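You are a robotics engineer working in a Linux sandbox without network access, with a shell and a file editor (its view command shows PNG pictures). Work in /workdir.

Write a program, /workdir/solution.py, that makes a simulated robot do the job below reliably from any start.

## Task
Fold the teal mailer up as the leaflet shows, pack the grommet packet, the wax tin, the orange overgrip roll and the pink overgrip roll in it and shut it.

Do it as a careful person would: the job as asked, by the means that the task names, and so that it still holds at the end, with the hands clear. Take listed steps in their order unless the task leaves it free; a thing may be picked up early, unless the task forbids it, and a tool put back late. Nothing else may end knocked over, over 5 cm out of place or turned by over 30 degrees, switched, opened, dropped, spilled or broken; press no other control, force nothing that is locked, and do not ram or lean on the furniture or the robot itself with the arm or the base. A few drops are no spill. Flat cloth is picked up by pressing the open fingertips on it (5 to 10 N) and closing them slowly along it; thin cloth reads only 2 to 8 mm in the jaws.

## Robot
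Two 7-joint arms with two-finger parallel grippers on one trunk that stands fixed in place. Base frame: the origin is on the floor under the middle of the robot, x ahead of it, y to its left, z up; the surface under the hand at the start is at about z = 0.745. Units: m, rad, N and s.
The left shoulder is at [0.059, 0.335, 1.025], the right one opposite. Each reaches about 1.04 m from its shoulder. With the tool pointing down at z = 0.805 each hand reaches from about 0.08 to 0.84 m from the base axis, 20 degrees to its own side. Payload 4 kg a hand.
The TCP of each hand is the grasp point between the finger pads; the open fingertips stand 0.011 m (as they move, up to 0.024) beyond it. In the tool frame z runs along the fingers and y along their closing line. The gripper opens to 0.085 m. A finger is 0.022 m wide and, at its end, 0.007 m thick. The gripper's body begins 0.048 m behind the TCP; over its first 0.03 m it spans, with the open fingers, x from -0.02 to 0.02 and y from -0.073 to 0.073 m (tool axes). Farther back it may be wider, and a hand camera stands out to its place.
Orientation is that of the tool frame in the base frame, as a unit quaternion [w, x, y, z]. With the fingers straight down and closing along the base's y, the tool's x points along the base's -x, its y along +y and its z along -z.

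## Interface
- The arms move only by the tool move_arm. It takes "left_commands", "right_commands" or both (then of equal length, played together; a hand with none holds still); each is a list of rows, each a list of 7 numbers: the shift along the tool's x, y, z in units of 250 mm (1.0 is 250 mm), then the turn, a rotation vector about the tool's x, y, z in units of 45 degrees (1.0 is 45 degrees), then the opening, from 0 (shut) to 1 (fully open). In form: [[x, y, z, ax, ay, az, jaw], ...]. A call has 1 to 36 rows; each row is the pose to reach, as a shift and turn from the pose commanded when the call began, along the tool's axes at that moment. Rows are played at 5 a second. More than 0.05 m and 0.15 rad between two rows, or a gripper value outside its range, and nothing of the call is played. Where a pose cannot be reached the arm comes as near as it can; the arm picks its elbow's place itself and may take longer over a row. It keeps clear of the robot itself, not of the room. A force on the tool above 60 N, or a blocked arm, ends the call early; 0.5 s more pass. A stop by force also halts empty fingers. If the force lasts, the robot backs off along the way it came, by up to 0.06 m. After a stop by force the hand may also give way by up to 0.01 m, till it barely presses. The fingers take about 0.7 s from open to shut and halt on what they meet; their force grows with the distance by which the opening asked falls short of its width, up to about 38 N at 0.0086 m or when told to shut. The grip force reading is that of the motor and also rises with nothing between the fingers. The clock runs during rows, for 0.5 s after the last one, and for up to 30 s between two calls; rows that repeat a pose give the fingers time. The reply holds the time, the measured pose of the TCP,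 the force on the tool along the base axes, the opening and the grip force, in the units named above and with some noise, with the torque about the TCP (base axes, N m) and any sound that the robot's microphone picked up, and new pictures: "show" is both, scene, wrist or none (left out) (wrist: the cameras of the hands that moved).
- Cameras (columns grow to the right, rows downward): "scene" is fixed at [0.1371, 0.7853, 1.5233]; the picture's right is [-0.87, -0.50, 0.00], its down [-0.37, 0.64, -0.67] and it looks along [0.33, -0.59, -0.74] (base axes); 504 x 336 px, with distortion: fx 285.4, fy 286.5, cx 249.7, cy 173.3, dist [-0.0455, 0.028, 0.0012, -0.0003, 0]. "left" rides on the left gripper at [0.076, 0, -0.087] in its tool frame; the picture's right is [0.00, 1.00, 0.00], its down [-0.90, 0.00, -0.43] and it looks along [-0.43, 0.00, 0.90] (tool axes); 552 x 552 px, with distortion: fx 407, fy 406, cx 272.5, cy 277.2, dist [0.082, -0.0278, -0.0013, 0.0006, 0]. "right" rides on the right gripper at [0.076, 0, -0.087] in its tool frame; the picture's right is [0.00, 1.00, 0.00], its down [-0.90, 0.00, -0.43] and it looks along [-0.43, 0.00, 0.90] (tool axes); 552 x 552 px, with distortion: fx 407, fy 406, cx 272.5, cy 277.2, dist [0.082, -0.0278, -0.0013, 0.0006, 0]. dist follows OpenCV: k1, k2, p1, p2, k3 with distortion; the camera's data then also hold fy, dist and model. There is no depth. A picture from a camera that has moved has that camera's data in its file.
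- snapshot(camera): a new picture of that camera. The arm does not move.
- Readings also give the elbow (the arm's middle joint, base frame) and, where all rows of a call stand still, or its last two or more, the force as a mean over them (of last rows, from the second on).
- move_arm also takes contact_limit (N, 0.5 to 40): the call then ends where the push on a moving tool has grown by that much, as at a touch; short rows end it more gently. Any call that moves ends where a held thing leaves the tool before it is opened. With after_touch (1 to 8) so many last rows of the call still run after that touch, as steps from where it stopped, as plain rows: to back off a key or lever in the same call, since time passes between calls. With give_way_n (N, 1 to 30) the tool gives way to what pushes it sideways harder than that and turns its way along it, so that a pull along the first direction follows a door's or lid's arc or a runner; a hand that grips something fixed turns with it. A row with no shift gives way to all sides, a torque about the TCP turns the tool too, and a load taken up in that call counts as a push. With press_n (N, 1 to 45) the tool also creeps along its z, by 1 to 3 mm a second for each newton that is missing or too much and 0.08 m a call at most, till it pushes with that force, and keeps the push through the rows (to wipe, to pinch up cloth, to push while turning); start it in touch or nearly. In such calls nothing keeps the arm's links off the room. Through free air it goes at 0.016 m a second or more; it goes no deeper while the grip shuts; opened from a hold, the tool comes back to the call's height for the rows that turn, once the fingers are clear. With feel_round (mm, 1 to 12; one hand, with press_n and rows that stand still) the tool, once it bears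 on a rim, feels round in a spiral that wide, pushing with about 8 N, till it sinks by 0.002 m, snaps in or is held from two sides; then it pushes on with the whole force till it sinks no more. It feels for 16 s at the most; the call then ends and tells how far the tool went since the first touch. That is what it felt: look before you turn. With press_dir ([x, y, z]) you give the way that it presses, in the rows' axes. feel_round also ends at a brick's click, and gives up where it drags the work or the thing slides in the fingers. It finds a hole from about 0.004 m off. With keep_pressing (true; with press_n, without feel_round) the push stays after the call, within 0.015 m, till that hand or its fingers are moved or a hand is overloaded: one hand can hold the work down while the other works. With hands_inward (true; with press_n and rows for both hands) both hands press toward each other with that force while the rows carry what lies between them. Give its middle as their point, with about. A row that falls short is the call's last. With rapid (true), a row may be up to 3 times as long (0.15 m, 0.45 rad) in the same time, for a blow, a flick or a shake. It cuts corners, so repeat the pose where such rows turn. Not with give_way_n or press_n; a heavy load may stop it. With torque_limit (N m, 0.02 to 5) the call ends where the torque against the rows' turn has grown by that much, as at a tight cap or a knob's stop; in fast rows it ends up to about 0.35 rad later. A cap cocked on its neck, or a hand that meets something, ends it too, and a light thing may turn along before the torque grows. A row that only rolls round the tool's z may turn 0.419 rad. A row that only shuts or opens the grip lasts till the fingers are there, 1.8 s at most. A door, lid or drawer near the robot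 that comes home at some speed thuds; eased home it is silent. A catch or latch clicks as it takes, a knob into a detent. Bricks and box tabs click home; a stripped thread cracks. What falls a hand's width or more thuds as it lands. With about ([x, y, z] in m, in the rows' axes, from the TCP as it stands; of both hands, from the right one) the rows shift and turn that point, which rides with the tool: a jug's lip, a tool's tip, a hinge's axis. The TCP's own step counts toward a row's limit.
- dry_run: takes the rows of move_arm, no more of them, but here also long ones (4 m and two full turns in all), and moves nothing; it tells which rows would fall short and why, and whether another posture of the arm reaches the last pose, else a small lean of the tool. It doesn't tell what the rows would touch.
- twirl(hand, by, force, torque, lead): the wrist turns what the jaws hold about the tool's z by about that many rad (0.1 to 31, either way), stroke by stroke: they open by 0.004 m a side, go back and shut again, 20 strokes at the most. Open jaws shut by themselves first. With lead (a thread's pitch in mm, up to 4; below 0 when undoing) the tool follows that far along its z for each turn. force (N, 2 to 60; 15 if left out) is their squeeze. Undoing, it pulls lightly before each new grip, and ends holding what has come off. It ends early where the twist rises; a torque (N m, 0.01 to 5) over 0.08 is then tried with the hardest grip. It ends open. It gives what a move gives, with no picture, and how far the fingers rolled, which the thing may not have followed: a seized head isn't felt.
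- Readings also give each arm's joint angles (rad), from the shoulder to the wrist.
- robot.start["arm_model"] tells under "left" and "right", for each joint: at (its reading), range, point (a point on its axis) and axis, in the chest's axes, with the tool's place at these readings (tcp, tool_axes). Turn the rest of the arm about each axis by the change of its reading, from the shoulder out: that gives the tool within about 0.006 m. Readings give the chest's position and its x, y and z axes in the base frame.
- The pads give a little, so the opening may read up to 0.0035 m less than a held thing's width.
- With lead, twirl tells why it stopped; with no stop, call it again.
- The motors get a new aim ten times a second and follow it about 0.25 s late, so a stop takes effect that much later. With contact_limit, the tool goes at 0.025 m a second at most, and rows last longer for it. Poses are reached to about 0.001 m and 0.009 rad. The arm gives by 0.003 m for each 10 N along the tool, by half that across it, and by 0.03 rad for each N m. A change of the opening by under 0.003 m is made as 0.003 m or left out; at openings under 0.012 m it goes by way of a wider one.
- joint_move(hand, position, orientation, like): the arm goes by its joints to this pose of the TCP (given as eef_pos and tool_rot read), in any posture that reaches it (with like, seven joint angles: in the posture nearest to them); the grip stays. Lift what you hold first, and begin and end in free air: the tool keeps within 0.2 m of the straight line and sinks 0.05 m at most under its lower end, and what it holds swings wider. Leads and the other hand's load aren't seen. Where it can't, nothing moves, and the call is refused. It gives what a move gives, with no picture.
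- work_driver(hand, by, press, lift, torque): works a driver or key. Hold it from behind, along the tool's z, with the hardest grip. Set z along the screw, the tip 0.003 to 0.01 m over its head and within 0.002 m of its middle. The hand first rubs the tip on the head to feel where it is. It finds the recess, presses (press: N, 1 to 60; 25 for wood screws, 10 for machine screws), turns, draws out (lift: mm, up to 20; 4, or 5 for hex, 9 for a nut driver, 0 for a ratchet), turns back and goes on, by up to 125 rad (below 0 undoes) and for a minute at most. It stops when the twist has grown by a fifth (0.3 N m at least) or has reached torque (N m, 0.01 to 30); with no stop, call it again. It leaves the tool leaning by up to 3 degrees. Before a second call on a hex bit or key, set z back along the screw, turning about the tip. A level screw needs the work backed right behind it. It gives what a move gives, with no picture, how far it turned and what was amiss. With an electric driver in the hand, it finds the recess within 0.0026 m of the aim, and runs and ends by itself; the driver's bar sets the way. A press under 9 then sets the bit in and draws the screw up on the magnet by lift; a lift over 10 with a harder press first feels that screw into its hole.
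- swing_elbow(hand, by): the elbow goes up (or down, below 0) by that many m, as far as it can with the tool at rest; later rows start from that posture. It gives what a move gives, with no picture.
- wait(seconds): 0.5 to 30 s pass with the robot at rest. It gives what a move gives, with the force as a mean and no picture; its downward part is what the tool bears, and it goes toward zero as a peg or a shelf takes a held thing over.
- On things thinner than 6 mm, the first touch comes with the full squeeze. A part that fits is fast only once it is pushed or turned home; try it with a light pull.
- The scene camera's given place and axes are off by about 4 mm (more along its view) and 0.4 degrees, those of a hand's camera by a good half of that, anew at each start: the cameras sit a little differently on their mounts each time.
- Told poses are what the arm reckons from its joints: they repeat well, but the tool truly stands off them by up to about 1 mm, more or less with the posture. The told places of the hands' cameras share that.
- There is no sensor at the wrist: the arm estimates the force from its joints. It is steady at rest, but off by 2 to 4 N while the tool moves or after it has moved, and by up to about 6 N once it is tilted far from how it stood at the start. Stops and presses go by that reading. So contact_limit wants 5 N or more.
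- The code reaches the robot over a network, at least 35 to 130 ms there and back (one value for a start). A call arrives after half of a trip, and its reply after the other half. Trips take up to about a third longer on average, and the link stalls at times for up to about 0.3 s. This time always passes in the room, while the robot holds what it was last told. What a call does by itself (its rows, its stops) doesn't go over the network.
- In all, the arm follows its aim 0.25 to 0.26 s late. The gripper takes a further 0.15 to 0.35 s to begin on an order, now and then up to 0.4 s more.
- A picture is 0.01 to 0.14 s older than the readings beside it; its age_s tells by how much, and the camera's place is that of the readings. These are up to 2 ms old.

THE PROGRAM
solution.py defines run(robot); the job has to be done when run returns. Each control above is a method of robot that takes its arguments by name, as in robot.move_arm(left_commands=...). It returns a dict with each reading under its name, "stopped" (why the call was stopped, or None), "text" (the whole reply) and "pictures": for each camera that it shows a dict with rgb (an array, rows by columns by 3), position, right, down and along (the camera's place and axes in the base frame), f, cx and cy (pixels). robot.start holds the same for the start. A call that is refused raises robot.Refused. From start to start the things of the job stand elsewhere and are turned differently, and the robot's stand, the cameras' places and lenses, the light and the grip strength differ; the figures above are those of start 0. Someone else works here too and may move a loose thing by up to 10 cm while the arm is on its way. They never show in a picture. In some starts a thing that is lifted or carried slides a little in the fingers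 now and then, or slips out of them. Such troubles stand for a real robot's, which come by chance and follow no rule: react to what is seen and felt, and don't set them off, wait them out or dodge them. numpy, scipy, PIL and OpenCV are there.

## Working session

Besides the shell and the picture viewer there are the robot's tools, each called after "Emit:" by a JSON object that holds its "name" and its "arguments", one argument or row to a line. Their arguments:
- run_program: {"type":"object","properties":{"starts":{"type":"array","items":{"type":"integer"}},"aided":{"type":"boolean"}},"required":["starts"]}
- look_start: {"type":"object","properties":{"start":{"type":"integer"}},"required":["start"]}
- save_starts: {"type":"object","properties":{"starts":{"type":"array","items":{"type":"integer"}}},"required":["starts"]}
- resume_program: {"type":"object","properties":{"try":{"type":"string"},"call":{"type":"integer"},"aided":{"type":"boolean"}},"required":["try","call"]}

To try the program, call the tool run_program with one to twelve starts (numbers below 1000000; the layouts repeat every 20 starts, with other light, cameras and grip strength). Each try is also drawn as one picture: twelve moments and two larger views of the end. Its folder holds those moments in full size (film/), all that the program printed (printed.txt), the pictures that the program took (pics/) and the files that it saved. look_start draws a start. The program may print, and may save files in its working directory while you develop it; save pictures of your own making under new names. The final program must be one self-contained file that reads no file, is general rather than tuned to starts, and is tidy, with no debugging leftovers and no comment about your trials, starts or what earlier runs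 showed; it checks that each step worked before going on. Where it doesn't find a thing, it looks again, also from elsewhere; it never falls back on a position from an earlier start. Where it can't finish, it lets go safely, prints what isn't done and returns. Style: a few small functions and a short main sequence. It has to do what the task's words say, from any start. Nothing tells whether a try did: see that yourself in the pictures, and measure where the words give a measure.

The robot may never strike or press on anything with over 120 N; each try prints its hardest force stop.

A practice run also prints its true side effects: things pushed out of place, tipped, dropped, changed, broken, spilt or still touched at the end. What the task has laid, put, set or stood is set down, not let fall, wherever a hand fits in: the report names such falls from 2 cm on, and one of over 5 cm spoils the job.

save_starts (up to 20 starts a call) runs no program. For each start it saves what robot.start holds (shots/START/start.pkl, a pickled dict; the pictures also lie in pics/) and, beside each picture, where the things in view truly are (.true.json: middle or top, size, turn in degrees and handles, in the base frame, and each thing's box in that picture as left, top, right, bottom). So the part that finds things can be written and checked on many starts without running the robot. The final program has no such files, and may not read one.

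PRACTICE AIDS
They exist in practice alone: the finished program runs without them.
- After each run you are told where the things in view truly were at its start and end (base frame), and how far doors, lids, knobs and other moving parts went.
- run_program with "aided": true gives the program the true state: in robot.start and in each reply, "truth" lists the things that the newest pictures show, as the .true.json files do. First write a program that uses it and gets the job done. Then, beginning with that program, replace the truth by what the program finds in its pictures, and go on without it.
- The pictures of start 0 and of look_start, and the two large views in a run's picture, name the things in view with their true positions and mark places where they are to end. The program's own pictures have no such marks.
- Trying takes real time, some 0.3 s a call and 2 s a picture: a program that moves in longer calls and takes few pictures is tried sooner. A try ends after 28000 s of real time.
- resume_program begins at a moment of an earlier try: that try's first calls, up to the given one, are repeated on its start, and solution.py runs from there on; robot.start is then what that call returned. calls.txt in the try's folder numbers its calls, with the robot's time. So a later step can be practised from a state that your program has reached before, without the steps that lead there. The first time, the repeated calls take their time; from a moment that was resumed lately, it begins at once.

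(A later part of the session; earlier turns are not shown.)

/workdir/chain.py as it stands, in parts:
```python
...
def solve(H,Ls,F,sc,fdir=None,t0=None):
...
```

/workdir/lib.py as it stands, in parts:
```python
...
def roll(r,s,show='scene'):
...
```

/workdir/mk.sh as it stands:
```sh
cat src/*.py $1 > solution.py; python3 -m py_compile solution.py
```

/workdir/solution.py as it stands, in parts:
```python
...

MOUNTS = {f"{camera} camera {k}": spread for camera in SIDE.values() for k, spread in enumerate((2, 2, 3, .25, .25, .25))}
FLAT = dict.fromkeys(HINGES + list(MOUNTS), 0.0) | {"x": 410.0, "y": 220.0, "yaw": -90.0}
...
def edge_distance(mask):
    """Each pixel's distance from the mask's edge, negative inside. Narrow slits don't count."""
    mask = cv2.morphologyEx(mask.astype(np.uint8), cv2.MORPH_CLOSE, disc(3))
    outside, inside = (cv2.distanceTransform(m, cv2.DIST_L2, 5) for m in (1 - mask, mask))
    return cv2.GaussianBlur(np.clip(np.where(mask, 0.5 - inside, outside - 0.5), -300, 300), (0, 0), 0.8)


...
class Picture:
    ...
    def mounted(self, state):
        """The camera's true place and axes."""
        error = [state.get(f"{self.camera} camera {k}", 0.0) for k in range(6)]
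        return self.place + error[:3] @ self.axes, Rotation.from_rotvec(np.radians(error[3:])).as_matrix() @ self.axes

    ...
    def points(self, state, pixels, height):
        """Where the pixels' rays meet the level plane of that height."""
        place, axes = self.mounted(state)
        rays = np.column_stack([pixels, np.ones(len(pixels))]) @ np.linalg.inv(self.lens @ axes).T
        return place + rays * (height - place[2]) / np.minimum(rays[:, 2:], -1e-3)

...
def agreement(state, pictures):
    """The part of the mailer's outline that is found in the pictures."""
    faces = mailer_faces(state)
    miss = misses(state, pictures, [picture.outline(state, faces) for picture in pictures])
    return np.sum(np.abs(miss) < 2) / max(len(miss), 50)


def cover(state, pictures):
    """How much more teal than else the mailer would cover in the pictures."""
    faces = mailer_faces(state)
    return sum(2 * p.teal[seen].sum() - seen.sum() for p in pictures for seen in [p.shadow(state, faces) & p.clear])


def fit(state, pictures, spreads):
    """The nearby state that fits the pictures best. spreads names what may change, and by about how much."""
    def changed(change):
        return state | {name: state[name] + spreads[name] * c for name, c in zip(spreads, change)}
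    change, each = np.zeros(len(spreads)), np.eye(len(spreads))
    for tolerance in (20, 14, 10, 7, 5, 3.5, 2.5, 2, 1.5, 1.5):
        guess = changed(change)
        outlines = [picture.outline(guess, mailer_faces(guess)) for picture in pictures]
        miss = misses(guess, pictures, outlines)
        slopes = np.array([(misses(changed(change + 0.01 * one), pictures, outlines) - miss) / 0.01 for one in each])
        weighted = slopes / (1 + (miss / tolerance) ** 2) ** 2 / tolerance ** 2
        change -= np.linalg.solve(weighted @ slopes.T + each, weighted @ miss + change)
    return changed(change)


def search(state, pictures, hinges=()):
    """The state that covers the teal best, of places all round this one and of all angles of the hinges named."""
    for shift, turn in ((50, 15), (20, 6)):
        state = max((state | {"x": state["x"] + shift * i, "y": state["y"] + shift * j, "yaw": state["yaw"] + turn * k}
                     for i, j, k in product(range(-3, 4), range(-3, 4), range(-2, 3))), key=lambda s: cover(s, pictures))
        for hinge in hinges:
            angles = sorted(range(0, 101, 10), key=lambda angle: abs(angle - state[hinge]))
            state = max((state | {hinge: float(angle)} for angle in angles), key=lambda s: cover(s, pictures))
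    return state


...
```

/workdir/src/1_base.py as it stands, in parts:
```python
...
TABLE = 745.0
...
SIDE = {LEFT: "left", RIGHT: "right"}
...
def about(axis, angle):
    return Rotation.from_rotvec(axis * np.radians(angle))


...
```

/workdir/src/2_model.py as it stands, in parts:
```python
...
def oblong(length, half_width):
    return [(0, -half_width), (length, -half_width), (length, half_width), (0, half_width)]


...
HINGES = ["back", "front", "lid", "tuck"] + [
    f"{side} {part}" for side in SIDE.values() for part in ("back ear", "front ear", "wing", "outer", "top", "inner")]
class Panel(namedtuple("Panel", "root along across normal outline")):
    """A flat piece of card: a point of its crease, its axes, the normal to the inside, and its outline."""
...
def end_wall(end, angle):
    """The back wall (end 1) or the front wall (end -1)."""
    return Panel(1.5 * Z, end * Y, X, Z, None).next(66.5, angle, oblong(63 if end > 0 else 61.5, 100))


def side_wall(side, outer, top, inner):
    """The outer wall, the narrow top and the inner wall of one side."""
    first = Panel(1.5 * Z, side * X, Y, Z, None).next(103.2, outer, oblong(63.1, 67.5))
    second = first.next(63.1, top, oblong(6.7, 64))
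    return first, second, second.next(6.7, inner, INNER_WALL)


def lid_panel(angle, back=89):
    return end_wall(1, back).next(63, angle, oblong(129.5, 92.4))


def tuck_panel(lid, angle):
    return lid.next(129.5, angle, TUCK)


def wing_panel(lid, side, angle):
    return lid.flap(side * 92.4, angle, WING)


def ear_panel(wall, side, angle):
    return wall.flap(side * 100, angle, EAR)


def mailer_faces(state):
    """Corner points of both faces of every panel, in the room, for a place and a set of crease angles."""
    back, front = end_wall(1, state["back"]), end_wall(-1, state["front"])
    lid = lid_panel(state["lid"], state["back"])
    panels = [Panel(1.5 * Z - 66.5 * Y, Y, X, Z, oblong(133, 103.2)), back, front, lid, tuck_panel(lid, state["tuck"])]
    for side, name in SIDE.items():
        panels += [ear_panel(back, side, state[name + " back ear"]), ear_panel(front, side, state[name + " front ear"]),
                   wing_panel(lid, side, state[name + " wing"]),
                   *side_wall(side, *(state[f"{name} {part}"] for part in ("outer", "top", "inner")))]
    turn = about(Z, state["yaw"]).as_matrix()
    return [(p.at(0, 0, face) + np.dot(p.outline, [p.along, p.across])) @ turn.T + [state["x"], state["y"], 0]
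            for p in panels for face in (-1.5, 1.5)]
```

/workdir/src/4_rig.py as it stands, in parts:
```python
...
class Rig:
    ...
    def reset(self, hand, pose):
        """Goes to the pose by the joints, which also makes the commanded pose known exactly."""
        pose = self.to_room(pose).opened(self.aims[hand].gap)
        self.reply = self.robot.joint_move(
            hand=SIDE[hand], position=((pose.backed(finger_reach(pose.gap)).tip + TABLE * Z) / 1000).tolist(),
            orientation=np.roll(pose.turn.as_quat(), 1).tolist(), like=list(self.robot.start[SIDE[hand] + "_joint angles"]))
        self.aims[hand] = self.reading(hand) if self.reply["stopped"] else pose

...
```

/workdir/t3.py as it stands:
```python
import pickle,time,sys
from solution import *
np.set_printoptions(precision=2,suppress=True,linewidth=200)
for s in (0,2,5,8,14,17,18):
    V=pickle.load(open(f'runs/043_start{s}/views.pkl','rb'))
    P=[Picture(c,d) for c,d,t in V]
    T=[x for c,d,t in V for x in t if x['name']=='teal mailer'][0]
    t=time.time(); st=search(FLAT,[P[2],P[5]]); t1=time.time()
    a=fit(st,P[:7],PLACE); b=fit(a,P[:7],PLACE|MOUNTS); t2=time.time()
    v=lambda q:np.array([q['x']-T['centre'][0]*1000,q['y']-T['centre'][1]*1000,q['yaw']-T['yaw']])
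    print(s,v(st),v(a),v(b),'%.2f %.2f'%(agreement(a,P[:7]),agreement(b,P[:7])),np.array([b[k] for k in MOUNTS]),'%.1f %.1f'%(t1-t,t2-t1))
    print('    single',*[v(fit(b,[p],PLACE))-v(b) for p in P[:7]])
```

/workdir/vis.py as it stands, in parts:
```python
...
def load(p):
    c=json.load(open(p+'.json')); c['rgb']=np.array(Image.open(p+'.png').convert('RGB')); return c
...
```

View /workdir/v/a.png

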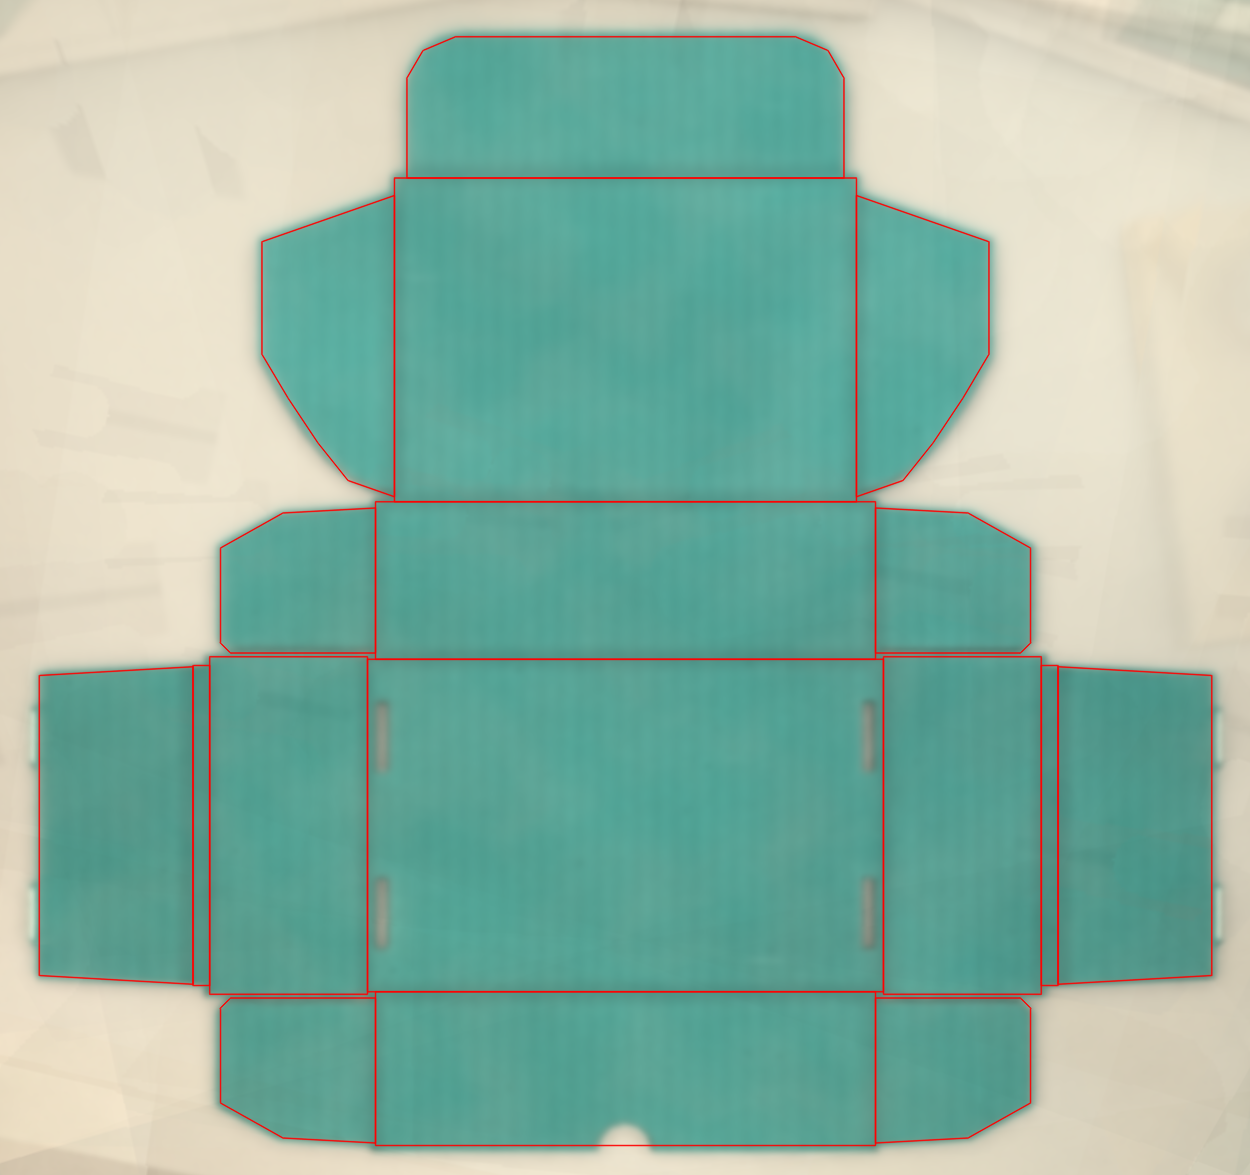

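```bash
cd /workdir && ls runs/037_start11/pics runs/042_start11/pics runs/036_start11/pics | grep -v json | tr '\n' ' '; python3 -c "
import cv2,glob,numpy as np
f=sorted(glob.glob('runs/037_start11/pics/*left.png'))[-1]; g=sorted(glob.glob('runs/037_start11/pics/*right.png'))[-1]
cv2.imwrite('v/a.png',np.hstack([cv2.imread(f),cv2.imread(g)]))"
```

```text
runs/036_start11/pics: 158_scene.png 163_scene.png 164_scene.png 167_scene.png 178_scene.png 181_scene.png 182_scene.png 184_scene.png 185_scene.png 186_scene.png 187_scene.png 188_scene.png 189_scene.png 190_scene.png 191_scene.png 192_scene.png  runs/037_start11/pics: 198_scene.png 199_scene.png 203_scene.png 204_scene.png 207_scene.png 210_left.png 210_scene.png 211_right.png 216_scene.png 221_scene.png 226_scene.png 231_scene.png 232_right.png 233_scene.png  runs/042_start11/pics: 255_scene.png 257_scene.png 258_scene.png 259_scene.png 260_scene.png 261_scene.png 262_scene.png 263_scene.png 264_scene.png 265_scene.png 266_scene.png 267_scene.png 269_scene.png 271_scene.png 
```

View /workdir/v/a.png

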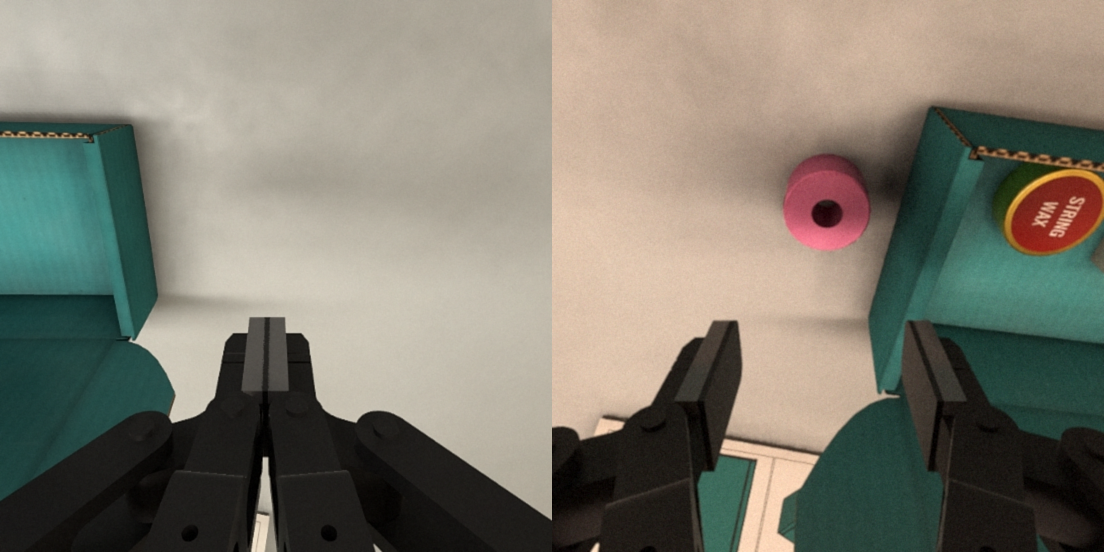

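```bash
cd /workdir && python3 - <<'EOF'
s=open('src/2_model.py').read()
i=s.index('def mailer_faces')
s=s[:i]+'''def mailer_panels(state):
    back, front = end_wall(1, state["back"]), end_wall(-1, state["front"])
    lid = lid_panel(state["lid"], state["back"])
    panels = [Panel(1.5 * Z - 66.5 * Y, Y, X, Z, oblong(133, 103.2)), back, front, lid, tuck_panel(lid, state["tuck"])]
    for side, name in SIDE.items():
        panels += [ear_panel(back, side, state[name + " back ear"]), ear_panel(front, side, state[name + " front ear"]),
                   wing_panel(lid, side, state[name + " wing"]),
                   *side_wall(side, *(state[f"{name} {part}"] for part in ("outer", "top", "inner")))]
    return panels


def mailer_shape(state):
    """The corners of all panels in the room, and the panel's normal at each."""
    panels, turn = mailer_panels(state), about(Z, state["yaw"]).as_matrix()
    corners = np.vstack([p.root + np.dot(p.outline, [p.along, p.across]) for p in panels])
    normals = np.repeat([p.normal for p in panels], [len(p.outline) for p in panels], axis=0)
    return corners @ turn.T + [state["x"], state["y"], 0], normals @ turn.T


'''
s=s.replace('oblong(63 if end > 0 else 61.5, 100)','oblong(63, 100)')
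open('src/2_model.py','w').write(s)
EOF
cat > src/3_vision.py <<'EOF'
# ---------------------------------------------------------------- seeing the mailer

MOUNTS = {f"{camera} camera {k}": spread for camera in SIDE.values() for k, spread in enumerate((2, 2, 3, .25, .25, .25))}
FLAT = dict.fromkeys(HINGES + list(MOUNTS), 0.0) | {"x": 410.0, "y": 220.0, "yaw": -90.0}
PLACE = {"x": 40, "y": 40, "yaw": 15}
PANEL_ENDS = np.cumsum([len(panel.outline) for panel in mailer_panels(FLAT)])


def edge_weights():
    """The matrix that turns the panels' corners into points all along their edges."""
    corners = mailer_shape(FLAT)[0]
    return np.vstack([np.linspace(a, b, int(np.linalg.norm((a - b) @ corners) / 5) + 3)[1:-1]
                      for panel in np.split(np.eye(len(corners)), PANEL_ENDS[:-1])
                      for a, b in zip(panel, np.roll(panel, 1, axis=0))])


EDGES = edge_weights()


def disc(radius):
    return cv2.getStructuringElement(cv2.MORPH_ELLIPSE, (2 * radius + 1,) * 2)


def despeckled(mask, radius):
    return cv2.morphologyEx(np.uint8(mask), cv2.MORPH_OPEN, disc(radius)) > 0


def widened(mask, radius):
    return cv2.dilate(np.uint8(mask), disc(radius)) > 0


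def edge_distance(mask):
    """Each pixel's distance from the mask's edge, negative inside. Narrow slits don't count."""
    mask = cv2.morphologyEx(np.uint8(mask), cv2.MORPH_CLOSE, disc(3))
    outside, inside = (cv2.distanceTransform(m, cv2.DIST_L2, 5) for m in (1 - mask, mask))
    return cv2.GaussianBlur(np.clip(np.where(mask, 0.5 - inside, outside - 0.5), -300, 300), (0, 0), 0.8)


def sample(image, pixels):
    return map_coordinates(image, pixels[:, ::-1].T, order=1)


def balanced(rgb):
    """The colours without the camera's cast: the grey of the table becomes 1."""
    pixels = rgb[::4, ::4].reshape(-1, 3)
    grey = pixels[(pixels.min(1) > 60) & (pixels.max(1) < 1.45 * pixels.min(1))]
    return rgb / np.float32(np.median(grey, axis=0) if len(grey) > 200 else 160)


class Picture:
    """A picture freed of distortion and cast, with its teal part and the part that no black gripper hides."""

    def __init__(self, camera, data):
        self.camera = camera
        self.place = 1000 * np.array(data["position"]) - TABLE * Z
        self.axes = np.array([data["right"], data["down"], data["along"]])
        self.lens = np.array([[data["f"], 0, data["cx"]], [0, data["fy"], data["cy"]], [0, 0, 1]])
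        plain = cv2.undistort(np.float32(data["rgb"]), self.lens, np.array(data["dist"]))
        self.rgb = balanced(cv2.GaussianBlur(plain, (0, 0), 0.8))
        red, green, blue = np.moveaxis(self.rgb, 2, 0)
        tint = (green + blue) / 2 - red
        self.teal = widened(despeckled(tint > 0.4 * red + 0.05, 1), 2) & (tint > cv2.dilate(tint, disc(2)) / 2)
        dark = despeckled((self.rgb.max(2) < 0.36) & ~self.teal, 2)
        dark[[0, -1]] = dark[:, [0, -1]] = True
        self.clear = ~widened(dark, 7)
        self.distance = edge_distance(self.teal)

    def mounted(self, state):
        """The camera's true place and axes."""
        error = [state.get(f"{self.camera} camera {k}", 0.0) for k in range(6)]
        return self.place + error[:3] @ self.axes, Rotation.from_rotvec(np.radians(error[3:])).as_matrix() @ self.axes

    def pixels(self, state, points):
        place, axes = self.mounted(state)
        seen = (points - place) @ (self.lens @ axes).T
        return seen[:, :2] / np.maximum(seen[:, 2:], 20)

    def points(self, state, pixels, height):
        """Where the pixels' rays meet the level plane of that height."""
        place, axes = self.mounted(state)
        rays = np.column_stack([pixels, np.ones(len(pixels))]) @ np.linalg.inv(self.lens @ axes).T
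        return place + rays * (height - place[2]) / np.minimum(rays[:, 2:], -1e-3)

    def facing(self, shape):
        """The corners of the faces that are turned to the camera; the cut edges are not teal."""
        corners, normals = shape
        return corners + 1.5 * normals * np.sign(np.sum((self.place - corners) * normals, axis=1, keepdims=True))

    def covered(self, state, shape):
        """The part of the picture that the mailer covers."""
        mask = np.zeros(self.teal.shape, np.uint8)
        for face in np.split(np.int32(np.round(16 * self.pixels(state, self.facing(shape)))), PANEL_ENDS[:-1]):
            cv2.fillPoly(mask, [face], 1, shift=4)
        return mask > 0

    def outline(self, state, shape):
        """The edge points that are seen on the mailer's outline."""
        pixels = self.pixels(state, EDGES @ self.facing(shape))
        outside = sample(edge_distance(self.covered(state, shape)), pixels) > -1.1
        return EDGES[outside & (sample(np.float32(self.clear), pixels) > 0.99)]


def outlines(state, pictures):
    shape = mailer_shape(state)
    return {picture: picture.outline(state, shape) for picture in pictures}


def misses(state, chosen):
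    """By how many pixels each chosen point of the outline misses the edge of the teal."""
    shape = mailer_shape(state)
    return np.concatenate([sample(picture.distance, picture.pixels(state, edges @ picture.facing(shape)))
                           for picture, edges in chosen.items()])


def agreement(state, pictures):
    """The part of the mailer's outline that is found in the pictures."""
    miss = misses(state, outlines(state, pictures))
    return np.sum(np.abs(miss) < 2) / max(len(miss), 50)


def cover(state, pictures):
    """How much more teal than else the mailer would cover in the pictures."""
    shape = mailer_shape(state)
    return sum(2 * p.teal[seen].sum() - seen.sum() for p in pictures for seen in [p.covered(state, shape) & p.clear])


def fit(state, pictures, spreads):
    """The nearby state that fits the pictures best. spreads names what may change, and by about how much."""
    def changed(change):
        return state | {name: state[name] + spreads[name] * c for name, c in zip(spreads, change)}
    change, each = np.zeros(len(spreads)), np.eye(len(spreads))
    for tolerance in (20, 14, 10, 7, 5, 3.5, 2.5, 2, 1.5, 1.5):
        chosen = outlines(changed(change), pictures)
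        miss = misses(changed(change), chosen)
        slopes = np.array([(misses(changed(change + 0.01 * one), chosen) - miss) / 0.01 for one in each])
        weighted = slopes / (1 + (miss / tolerance) ** 2) ** 2 / tolerance ** 2
        change -= np.linalg.solve(weighted @ slopes.T + each, weighted @ miss + change)
    return changed(change)


def search(state, pictures, hinges=()):
    """The state that covers the teal best, of places all round this one and of all angles of the hinges named."""
    for shift, turn in ((50, 15), (20, 6)):
        state = max((state | {"x": state["x"] + shift * i, "y": state["y"] + shift * j, "yaw": state["yaw"] + turn * k}
                     for i, j, k in product(range(-3, 4), range(-3, 4), range(-2, 3))), key=lambda s: cover(s, pictures))
        for hinge in hinges:
            angles = sorted(range(0, 101, 10), key=lambda angle: abs(angle - state[hinge]))
            state = max((state | {hinge: float(angle)} for angle in angles), key=lambda s: cover(s, pictures))
    return state


EOF
sh mk.sh; python3 t3.py
```

```text
0 [ 4.  8. -4.] [0.11 0.01 0.02] [ 0.53 -1.25 -0.  ] 0.80 0.99 [-2.4  -0.34  2.42 -0.14 -0.04 -0.05  0.85  0.09 -1.12 -0.12 -0.18  0.12] 0.6 0.8
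    single [-0.22 -0.13  0.01] [-0.06 -0.2   0.03] [-0.18  0.54 -0.02] [ 0.22 -0.38 -0.01] [-0.28 -0.08 -0.01] [ 0.33  0.4  -0.07] [ 0.02  0.15 -0.02]
2 [-3. -8.  0.] [ 0.99 -3.69  0.33] [ 1.17 -0.67  0.44] 0.74 0.98 [ 1.16  0.79 -1.4  -0.03 -0.21 -0.08  0.58  0.92  5.27  0.   -0.23  0.06] 0.6 0.8
    single [ 0.08 -0.36  0.03] [ 0.03 -1.09 -0.03] [-0.26  0.37 -0.06] [ 0.94 -0.14  0.09] [-0.17 -0.28  0.01] [ 0.14  0.97 -0.03] [-0.26 -0.16 -0.05]
5 [-2. 12. -3.] [ 1.87 -0.66  0.04] [ 1.15  0.07 -0.03] 0.85 0.98 [-2.15 -0.1   1.63 -0.03 -0.34 -0.07 -1.81 -1.75  0.82 -0.08 -0.06  0.03] 0.4 0.6
    single [ 0.17 -0.59  0.01] [ 0.17 -0.61 -0.  ] [-0.42  0.54 -0.06] [1.73 0.1  0.02] [-0.2  -0.14 -0.  ] [-0.01  0.56  0.04] [-0.01 -0.1   0.01]
8 [-1.  7.  1.] [ 1.89 -1.8  -0.22] [ 1.48 -1.73 -0.15] 0.82 0.99 [-0.9   0.03  5.61 -0.07 -0.24  0.03 -1.71  0.23  1.06  0.05 -0.13  0.15] 0.4 0.5
    single [-0.31  0.03 -0.01] [ 0.84 -0.86 -0.1 ] [ 0.05  0.83 -0.05] [-0.1  -0.73  0.05] [-0.27 -0.3   0.05] [ 0.56  0.16 -0.08] [-0.39  0.22 -0.03]
14 [ 1. -2.  1.] [-0.38 -0.86 -0.37] [ 0.22 -0.62 -0.38] 0.88 0.97 [-0.96  2.91 -1.44 -0.03 -0.05  0.04 -1.53  1.13 -0.53 -0.07 -0.15  0.18] 0.5 0.6
    single [-0.22 -0.26 -0.02] [ 0.34 -0.96 -0.09] [-0.28  0.93 -0.07] [ 1.48 -0.47  0.1 ] [ 0.07 -0.1  -0.01] [ 0.22  1.35 -0.02] [-0.52 -0.43 -0.02]
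17 [-6.  1. -3.] [-2.21 -0.85 -0.  ] [0.09 0.19 0.15] 0.77 0.98 [ 1.31  0.62  2.15  0.29 -0.01  0.11 -2.18  1.    1.98 -0.21 -0.36  0.07] 0.5 0.7
    single [ 0.08 -0.35 -0.01] [ 0.1  -0.77 -0.02] [-0.16  0.48  0.01] [ 0.56  0.24 -0.03] [-0.28  0.   -0.02] [ 0.22  0.87 -0.05] [-0.27 -0.31  0.01]
18 [ 3.  3. -2.] [ 1.81  1.82 -0.1 ] [-1.29  1.01  0.37] 0.72 0.97 [-1.09 -3.5  -3.5   0.01 -0.24  0.28  0.81 -1.14 -0.33  0.08  0.27  0.02] 0.5 0.7
    single [ 0.2  -0.43  0.03] [ 0.15 -0.21 -0.07] [-0.07 -0.84  0.03] [ 0.15  1.23 -0.09] [ 0.03 -0.    0.01] [-0.79  1.13  0.05] [ 0.26 -0.14  0.  ]
```

```bash
cd /workdir && cat > t3.py <<'EOF'
import pickle,time,sys
import solution
from solution import *
np.set_printoptions(precision=2,suppress=True,linewidth=200)
D=[]
for s in (0,2,5,8,14,17,18):
    V=pickle.load(open(f'runs/043_start{s}/views.pkl','rb'))
    for half in (0,.5):
        P=[Picture(c,d|dict(cx=d['cx']-half,cy=d['cy']-half)) for c,d,t in V]
        T=[x for c,d,t in V for x in t if x['name']=='teal mailer'][0]
        a=fit(search(FLAT,[P[2],P[5]]),P[:7],PLACE); D.append((half,P,T,a))
for half in (0,.5):
  for k in (0.01,.1,.2,.4,1):
   for sel in ([0,1,2,3,4,5,6],[2,3,4,5]):
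    E=[];M=[]
    for h,P,T,a in D:
        if h!=half: continue
        b=fit(a,[P[i] for i in sel],PLACE|{n:v*k for n,v in MOUNTS.items()})
        E.append([b['x']-T['centre'][0]*1000,b['y']-T['centre'][1]*1000,b['yaw']-T['yaw']]); M.append([b[n] for n in MOUNTS])
    print(half,k,len(sel),np.mean(E,0),np.std(E,0),np.mean(np.reshape(M,(-1,6)),0))
EOF
python3 t3.py
```

```text
0 0.01 7 [ 0.57 -0.86 -0.04] [1.41 1.55 0.2 ] [-0. -0.  0. -0.  0.  0.]
0 0.01 4 [ 0.67 -0.41 -0.05] [1.03 1.57 0.32] [-0.  0.  0.  0.  0.  0.]
0 0.1 7 [ 0.51 -0.63 -0.02] [0.8  1.11 0.24] [ 0.07 -0.06  0.22 -0.01 -0.01  0.01]
0 0.1 4 [ 0.6  -0.29 -0.05] [0.9  1.35 0.31] [ 0.06 -0.01  0.2   0.   -0.01 -0.  ]
0 0.2 7 [ 0.47 -0.4  -0.  ] [0.8  0.87 0.25] [ 0.09 -0.09  0.65 -0.01 -0.04  0.02]
0 0.2 4 [ 0.54 -0.05 -0.06] [0.89 1.1  0.28] [ 0.11 -0.05  0.69 -0.   -0.02 -0.01]
0 0.4 7 [ 0.47 -0.39  0.02] [0.85 0.85 0.26] [-0.15 -0.06  0.8  -0.01 -0.07  0.04]
0 0.4 4 [ 0.53  0.13 -0.09] [0.97 1.03 0.29] [ 0.02 -0.05  0.87 -0.01 -0.03 -0.04]
0 1 7 [ 0.48 -0.43  0.05] [0.87 0.86 0.27] [-0.72  0.06  0.9  -0.02 -0.14  0.06]
0 1 4 [ 0.52  0.47 -0.2 ] [1.07 0.96 0.37] [-0.21 -0.01  0.95 -0.02 -0.04 -0.14]
0.5 0.01 7 [ 1.1  -0.44 -0.03] [1.45 1.42 0.23] [-0. -0.  0. -0.  0.  0.]
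0.5 0.01 4 [ 0.98 -0.17 -0.06] [1.14 1.47 0.34] [-0. -0.  0. -0.  0.  0.]
0.5 0.1 7 [ 0.72 -0.46 -0.01] [0.79 1.09 0.25] [-0.07 -0.2   0.28 -0.03  0.01  0.01]
0.5 0.1 4 [ 0.72 -0.15 -0.05] [0.94 1.32 0.31] [-0.08 -0.13  0.22 -0.02  0.01  0.  ]
0.5 0.2 7 [ 0.54 -0.37  0.01] [0.8  0.88 0.25] [-0.12 -0.3   0.74 -0.04 -0.01  0.03]
0.5 0.2 4 [ 0.56 -0.01 -0.06] [0.9  1.09 0.28] [-0.09 -0.26  0.76 -0.03  0.01 -0.01]
0.5 0.4 7 [ 0.51 -0.38  0.03] [0.86 0.85 0.26] [-0.38 -0.29  0.91 -0.05 -0.04  0.05]
0.5 0.4 4 [ 0.53  0.14 -0.08] [0.97 1.03 0.29] [-0.22 -0.29  0.96 -0.04  0.   -0.03]
0.5 1 7 [ 0.5  -0.43  0.06] [0.88 0.87 0.26] [-0.98 -0.14  1.01 -0.06 -0.11  0.07]
0.5 1 4 [ 0.52  0.47 -0.18] [1.07 0.99 0.37] [-0.51 -0.26  1.04 -0.05 -0.01 -0.13]
```

```bash
cd /workdir && X='[lr][bf]e\|[lr][OTI]\|F' ./lg 24 runs/042_start11; awk '/^def main/{f=1} f' runs/042_start11/solution.py runs/040_start11/solution.py | grep -A6 '^def main'; X='[lr][bf]e\|[lr][OTI]\|F' ./lg 14 runs/040_start11;  X='[lr][bf]e\|[lr][OTI]\|F' ./lg 14 runs/039_start11
```

```text
  ([0.546, 0.166, -87.0, 0) B=89.7 K=44.3 L=40.2 lW=87.9 rW=86.5
#1 reset right [-0.3 -0.4 0.4] dt 0.9
#2 R[-0.4 -10.3 183] d[-0.4 -0.3 -0.2] F[0 -1 0] hold[-4 -4 27]   ([0.546, 0.166, -87.0, 0) B=89.7 K=44.3 L=39.9 lW=87.4 rW=86.5
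#3 R[-0.4 -20.2 146.6] d[-0.4 -0.3 0.4] F[1 -3 1] hold[-4 -4 27]   ([0.546, 0.166, -87.0, 0) B=89.7 K=70.1 L=44.9 lW=88.2 rW=87.5
#4 R[-0.6 -24 124.9] d[-0.6 -1.1 1.2] F[1 -4 2] hold[-3 -4 27]   ([0.546, 0.166, -87.0, 0) B=89.6 K=90.7 L=50.9 lW=88.7 rW=88.0
#5 R[-0.2 -25.2 110.1] d[-0.2 -1.2 0.3] F[-0 -4 1] hold[-3 -3 27]   ([0.547, 0.165, -86.0, 0) B=89.4 K=106.9 L=57.1 lW=88.8 rW=88.1
#6 R[-0.2 -29.9 95.9] d[-0.2 0.1 1] F[0 -5 2] hold[-3 -4 28]   ([0.547, 0.165, -86.0, 0) B=89.5 K=107.6 L=65.4 lW=88.9 rW=88.4
#7 R[-0.2 -34.8 83.5] d[-0.2 -1.3 0.7] F[0 -3 2] hold[-3 -3 27]   ([0.547, 0.165, -86.0, 0) B=89.9 K=102.0 L=71.9 lW=89.0 rW=88.5
#8 R[-0.4 -40.1 82.4] d[-0.4 1.2 1.7] F[-1 -1 2] hold[-3 -3 27]   ([0.547, 0.165, -86.0, 0) B=90.0 K=100.6 L=72.0 lW=89.0 rW=88.5
#9 R[-0.3 -45.9 77.8] d[-0.3 0.6 2.6] F[-0 -2 3] hold[-3 -3 27]   ([0.547, 0.165, -86.0, 0) B=90.6 K=98.1 L=79.0 lW=89.0 rW=88.7
#10 R[-0.7 -43.2 76.8] d[-0.7 4.3 7.8] a1.2 F[-1 1 9] hold[-3 -3 27]   ([0.547, 0.165, -86.0, 0) B=90.7 K=96.5 L=81.8 lW=89.0 rW=88.8
#11 R[-1.8 -37.4 72.7] d[-1.8 10.1 13.7] a1.9 F[-1 7 15] hold[-3 -3 27]   ([0.547, 0.165, -86.0, 0) B=91.2 K=97.0 L=81.3 lW=89.0 rW=88.8
#12 R[0.2 -47.6 149.1] d[0.2 -0.1 0.1] F[-0 -1 0] hold[-3 -3 27]   ([0.547, 0.165, -86.0, 0) B=91.1 K=97.1 L=81.2 lW=89.0 rW=88.8
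#13 release L[-108.1 39.2 127.2] d[-0.1 -0.8 -0.8] a1.0 F[-0 -3 -2] 
#14 snap scene  ([0.547, 0.165, -86.0, 0) B=91.1 K=97.1 L=81.1 lW=88.7 rW=88.8
#15 snap scene  ([0.547, 0.165, -86.0, 0) B=91.1 K=97.1 L=81.1 lW=88.7 rW=88.8

def main(robot):
    r=Rig(robot); r.frame_truth(); r.reset('right'); r.cmd['left']=(r.cmd['left'][0]-[0,0,.0178],r.cmd['left'][1]); r.pd['left']=np.array([-108,40,68.])
    shut3(r,r.ang('lid')-1,r.ang('tuck flap')); r.look(); r.robot.wait(seconds=10); r.look()
import numpy as np, pickle, time
from scipy.spatial.transform import Rotation as Rot
from PIL import Image
TABLE=0.745
--
def main(robot):
    r=Rig(robot); r.frame_truth(); r.jaw['right']=0; r.reset('left')
    hold_wall(r); tuck2(r); r.frame_truth()
    if r.ang('lid')<26: raise Stop()
    shut2(r,r.ang('lid')-1,r.ang('tuck flap')); r.look(); r.robot.wait(seconds=10); r.look()
#9 R[120.3 -52.1 166] d[0.3 0 -0.3] F[-1 -2 -2] hold[-3 -5 27]   ([0.546, 0.166, -87.0, 0) B=89.7 K=44.3 L=40.2 lW=87.9 rW=86.5
#10 R[-40.2 -41.2 184.5] d[-0.2 -0.4 -0.7] F[0 -1 0] hold[-3 -4 27]   ([0.546, 0.166, -87.0, 0) B=89.7 K=44.3 L=39.8 lW=87.5 rW=86.5
#11 R[-40.2 -52 152] d[-0.2 -1.1 2] F[1 -3 2] hold[-3 -4 27]   ([0.546, 0.166, -87.0, 0) B=89.7 K=57.6 L=46.1 lW=88.3 rW=87.6
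#12 R[-41.1 -60.3 129.2] d[-1.1 -3.3 2.3] F[1 -6 3] hold[-3 -3 27]   ([0.546, 0.166, -87.0, 0) B=88.2 K=70.9 L=56.8 lW=88.8 rW=88.1
#13 R[-40.5 -63.1 111] d[-0.5 -4.6 1.6] F[1 -9 5] hold[-3 -3 27]   ([0.547, 0.165, -86.0, 0) B=86.7 K=80.9 L=65.4 lW=88.9 rW=88.3
#14 R[-40.2 -69.5 84.4] d[-0.2 -4.1 0.1] F[2 -8 2] hold[-3 -2 26]   ([0.548, 0.165, -86.0, 0) B=86.5 K=81.0 L=77.4 lW=89.0 rW=88.6
#15 R[-39.9 -73.2 68.9] d[0.1 -5.1 0.7] F[1 -8 3] hold[-3 -2 26]   ([0.548, 0.165, -86.0, 0) B=86.6 K=71.8 L=84.2 lW=88.9 rW=88.8
#16 R[0 -31.6 112.5] d[0 0.9 -1] F[-1 -1 0] hold[-3 -2 26]   ([0.548, 0.165, -86.0, 0) B=90.2 K=44.2 L=68.9 lW=88.8 rW=88.5
#17 R[-0.2 -38.4 72.2] d[-0.2 0.6 4.7] F[1 -3 7] hold[-3 -2 26]   ([0.548, 0.165, -86.0, 0) B=91.2 K=38.6 L=87.2 lW=88.6 rW=88.9
#18 R[0.2 -38.5 71.2] d[0.2 0.5 10.7] F[4 -5 17] hold[-3 -2 26]   ([0.548, 0.165, -86.0, 0) B=91.2 K=31.5 L=87.4 lW=88.6 rW=88.9
#19 R[30 -38.5 143.9] d[0 0.5 -0.6] F[1 -1 -1] hold[-3 -2 26]   ([0.548, 0.165, -86.0, 0) B=91.2 K=33.5 L=86.2 lW=88.5 rW=88.9
#20 release L[-108.7 39.6 128.7] d[-0.7 -0.4 0.5] F[-1 -1 -2] 
#21 snap scene  ([0.548, 0.165, -86.0, 0) K=33.7 L=68.5 lW=88.2 rW=88.5
#22 snap scene  ([0.548, 0.165, -86.0, 0) K=33.7 L=68.5 lW=88.2 rW=88.5

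#6 L[-128 68.3 152] d[-0.6 -0.7 0.5] F[0 -2 0] R[127.7 69.1 151] d[0.3 0.1 -0.5] a0.1 F[-0 -0 1] 
#7 L[-89.6 33.7 152.2] d[-0.3 -0.4 0.7] F[-1 -1 -2] R[88.7 34 151.1] d[-0.7 -0.1 -0.4] a0.3 F[-1 -1 -0]   ([0.543, 0.167, -88.0, 0) lW=95.1 rW=94.0
#8 L[-91.3 -15.3 106.9] d[0.5 -0.1 1.2] F[2 2 1] R[91.9 -15.5 106.5] d[0.1 -0.3 0.8] a0.5 F[-3 -0 0]   ([0.544, 0.166, -88.0, 0) L=40.1 lW=91.5 rW=89.6
#9 R[93 -15.2 106.1] d[-0.1 -0 0.4] F[-2 -2 -1]   ([0.545, 0.167, -87.0, 0) L=40.0 lW=91.0 rW=86.8
#10 R[172.7 -37 150.9] d[-0.3 0.3 0.6] F[-1 -2 -0]   ([0.545, 0.166, -87.0, 0) L=40.0 lW=90.9 rW=86.8
#11 R[130.2 -43.2 189.4] d[0.2 -0.1 0.4] F[-2 -3 -3]   ([0.545, 0.166, -87.0, 0) L=40.0 lW=90.8 rW=86.8
#12 R[62.1 -43 188.8] d[0.1 0.1 -0.2] F[-0 -3 -2] 
#13 R[61.8 -41.8 189.9] d[-0.2 1.2 0.9] F[-2 -2 -0]   ([0.545, 0.166, -87.0, 0) K=0.8 L=40.2 lW=90.9 rW=86.9
#14 L[-93.4 -15.3 105.7] d[-0.3 -0 -0] F[-0 2 0]   ([0.544, 0.166, -87.0, 0) L=40.7 lW=87.0 rW=86.9
#15 L[-173.2 -37.3 150.5] d[-0.2 -0 0.3] F[1 1 -1]   ([0.544, 0.166, -87.0, 0) L=40.7 lW=87.0 rW=87.0
#16 R[61.8 -56.7 114.2] d[-0.2 -0.2 -0.1] F[-2 -2 -2] heard: thud   ([0.682, 0.173, 0.944], -87.0, 112) B=90.8 K=6.2 L=22.2 lW=53.1 rW=52.3
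#17 R[62 -91.2 86.2] d[0 0.9 3.9] F[-1 -3 -2] the right forearm leant on something, up to 18 N heard: thud   ([0.667, 0.173, 0.837], -87.0, 92) B=90.7 K=-3.2 L=22.5 lW=52.9 rW=52.3
#18 R[61.8 -58.8 159.5] d[-0.2 0.1 0.5] F[-3 -3 -2] the right forearm leant on something, up to 18 N   ([0.7, 0.163, 0.807], -92.0, 66) B=90.7 K=-0.8 L=20.0 lW=52.9 rW=52.3
#19 R[119.8 -59.5 158.8] d[-0.2 -0.5 -0.2] F[-2 -3 -2]   ([0.699, 0.163, 0.807], -92.0, 66) B=90.7 K=-0.8 L=20.0 lW=52.9 rW=52.3
```

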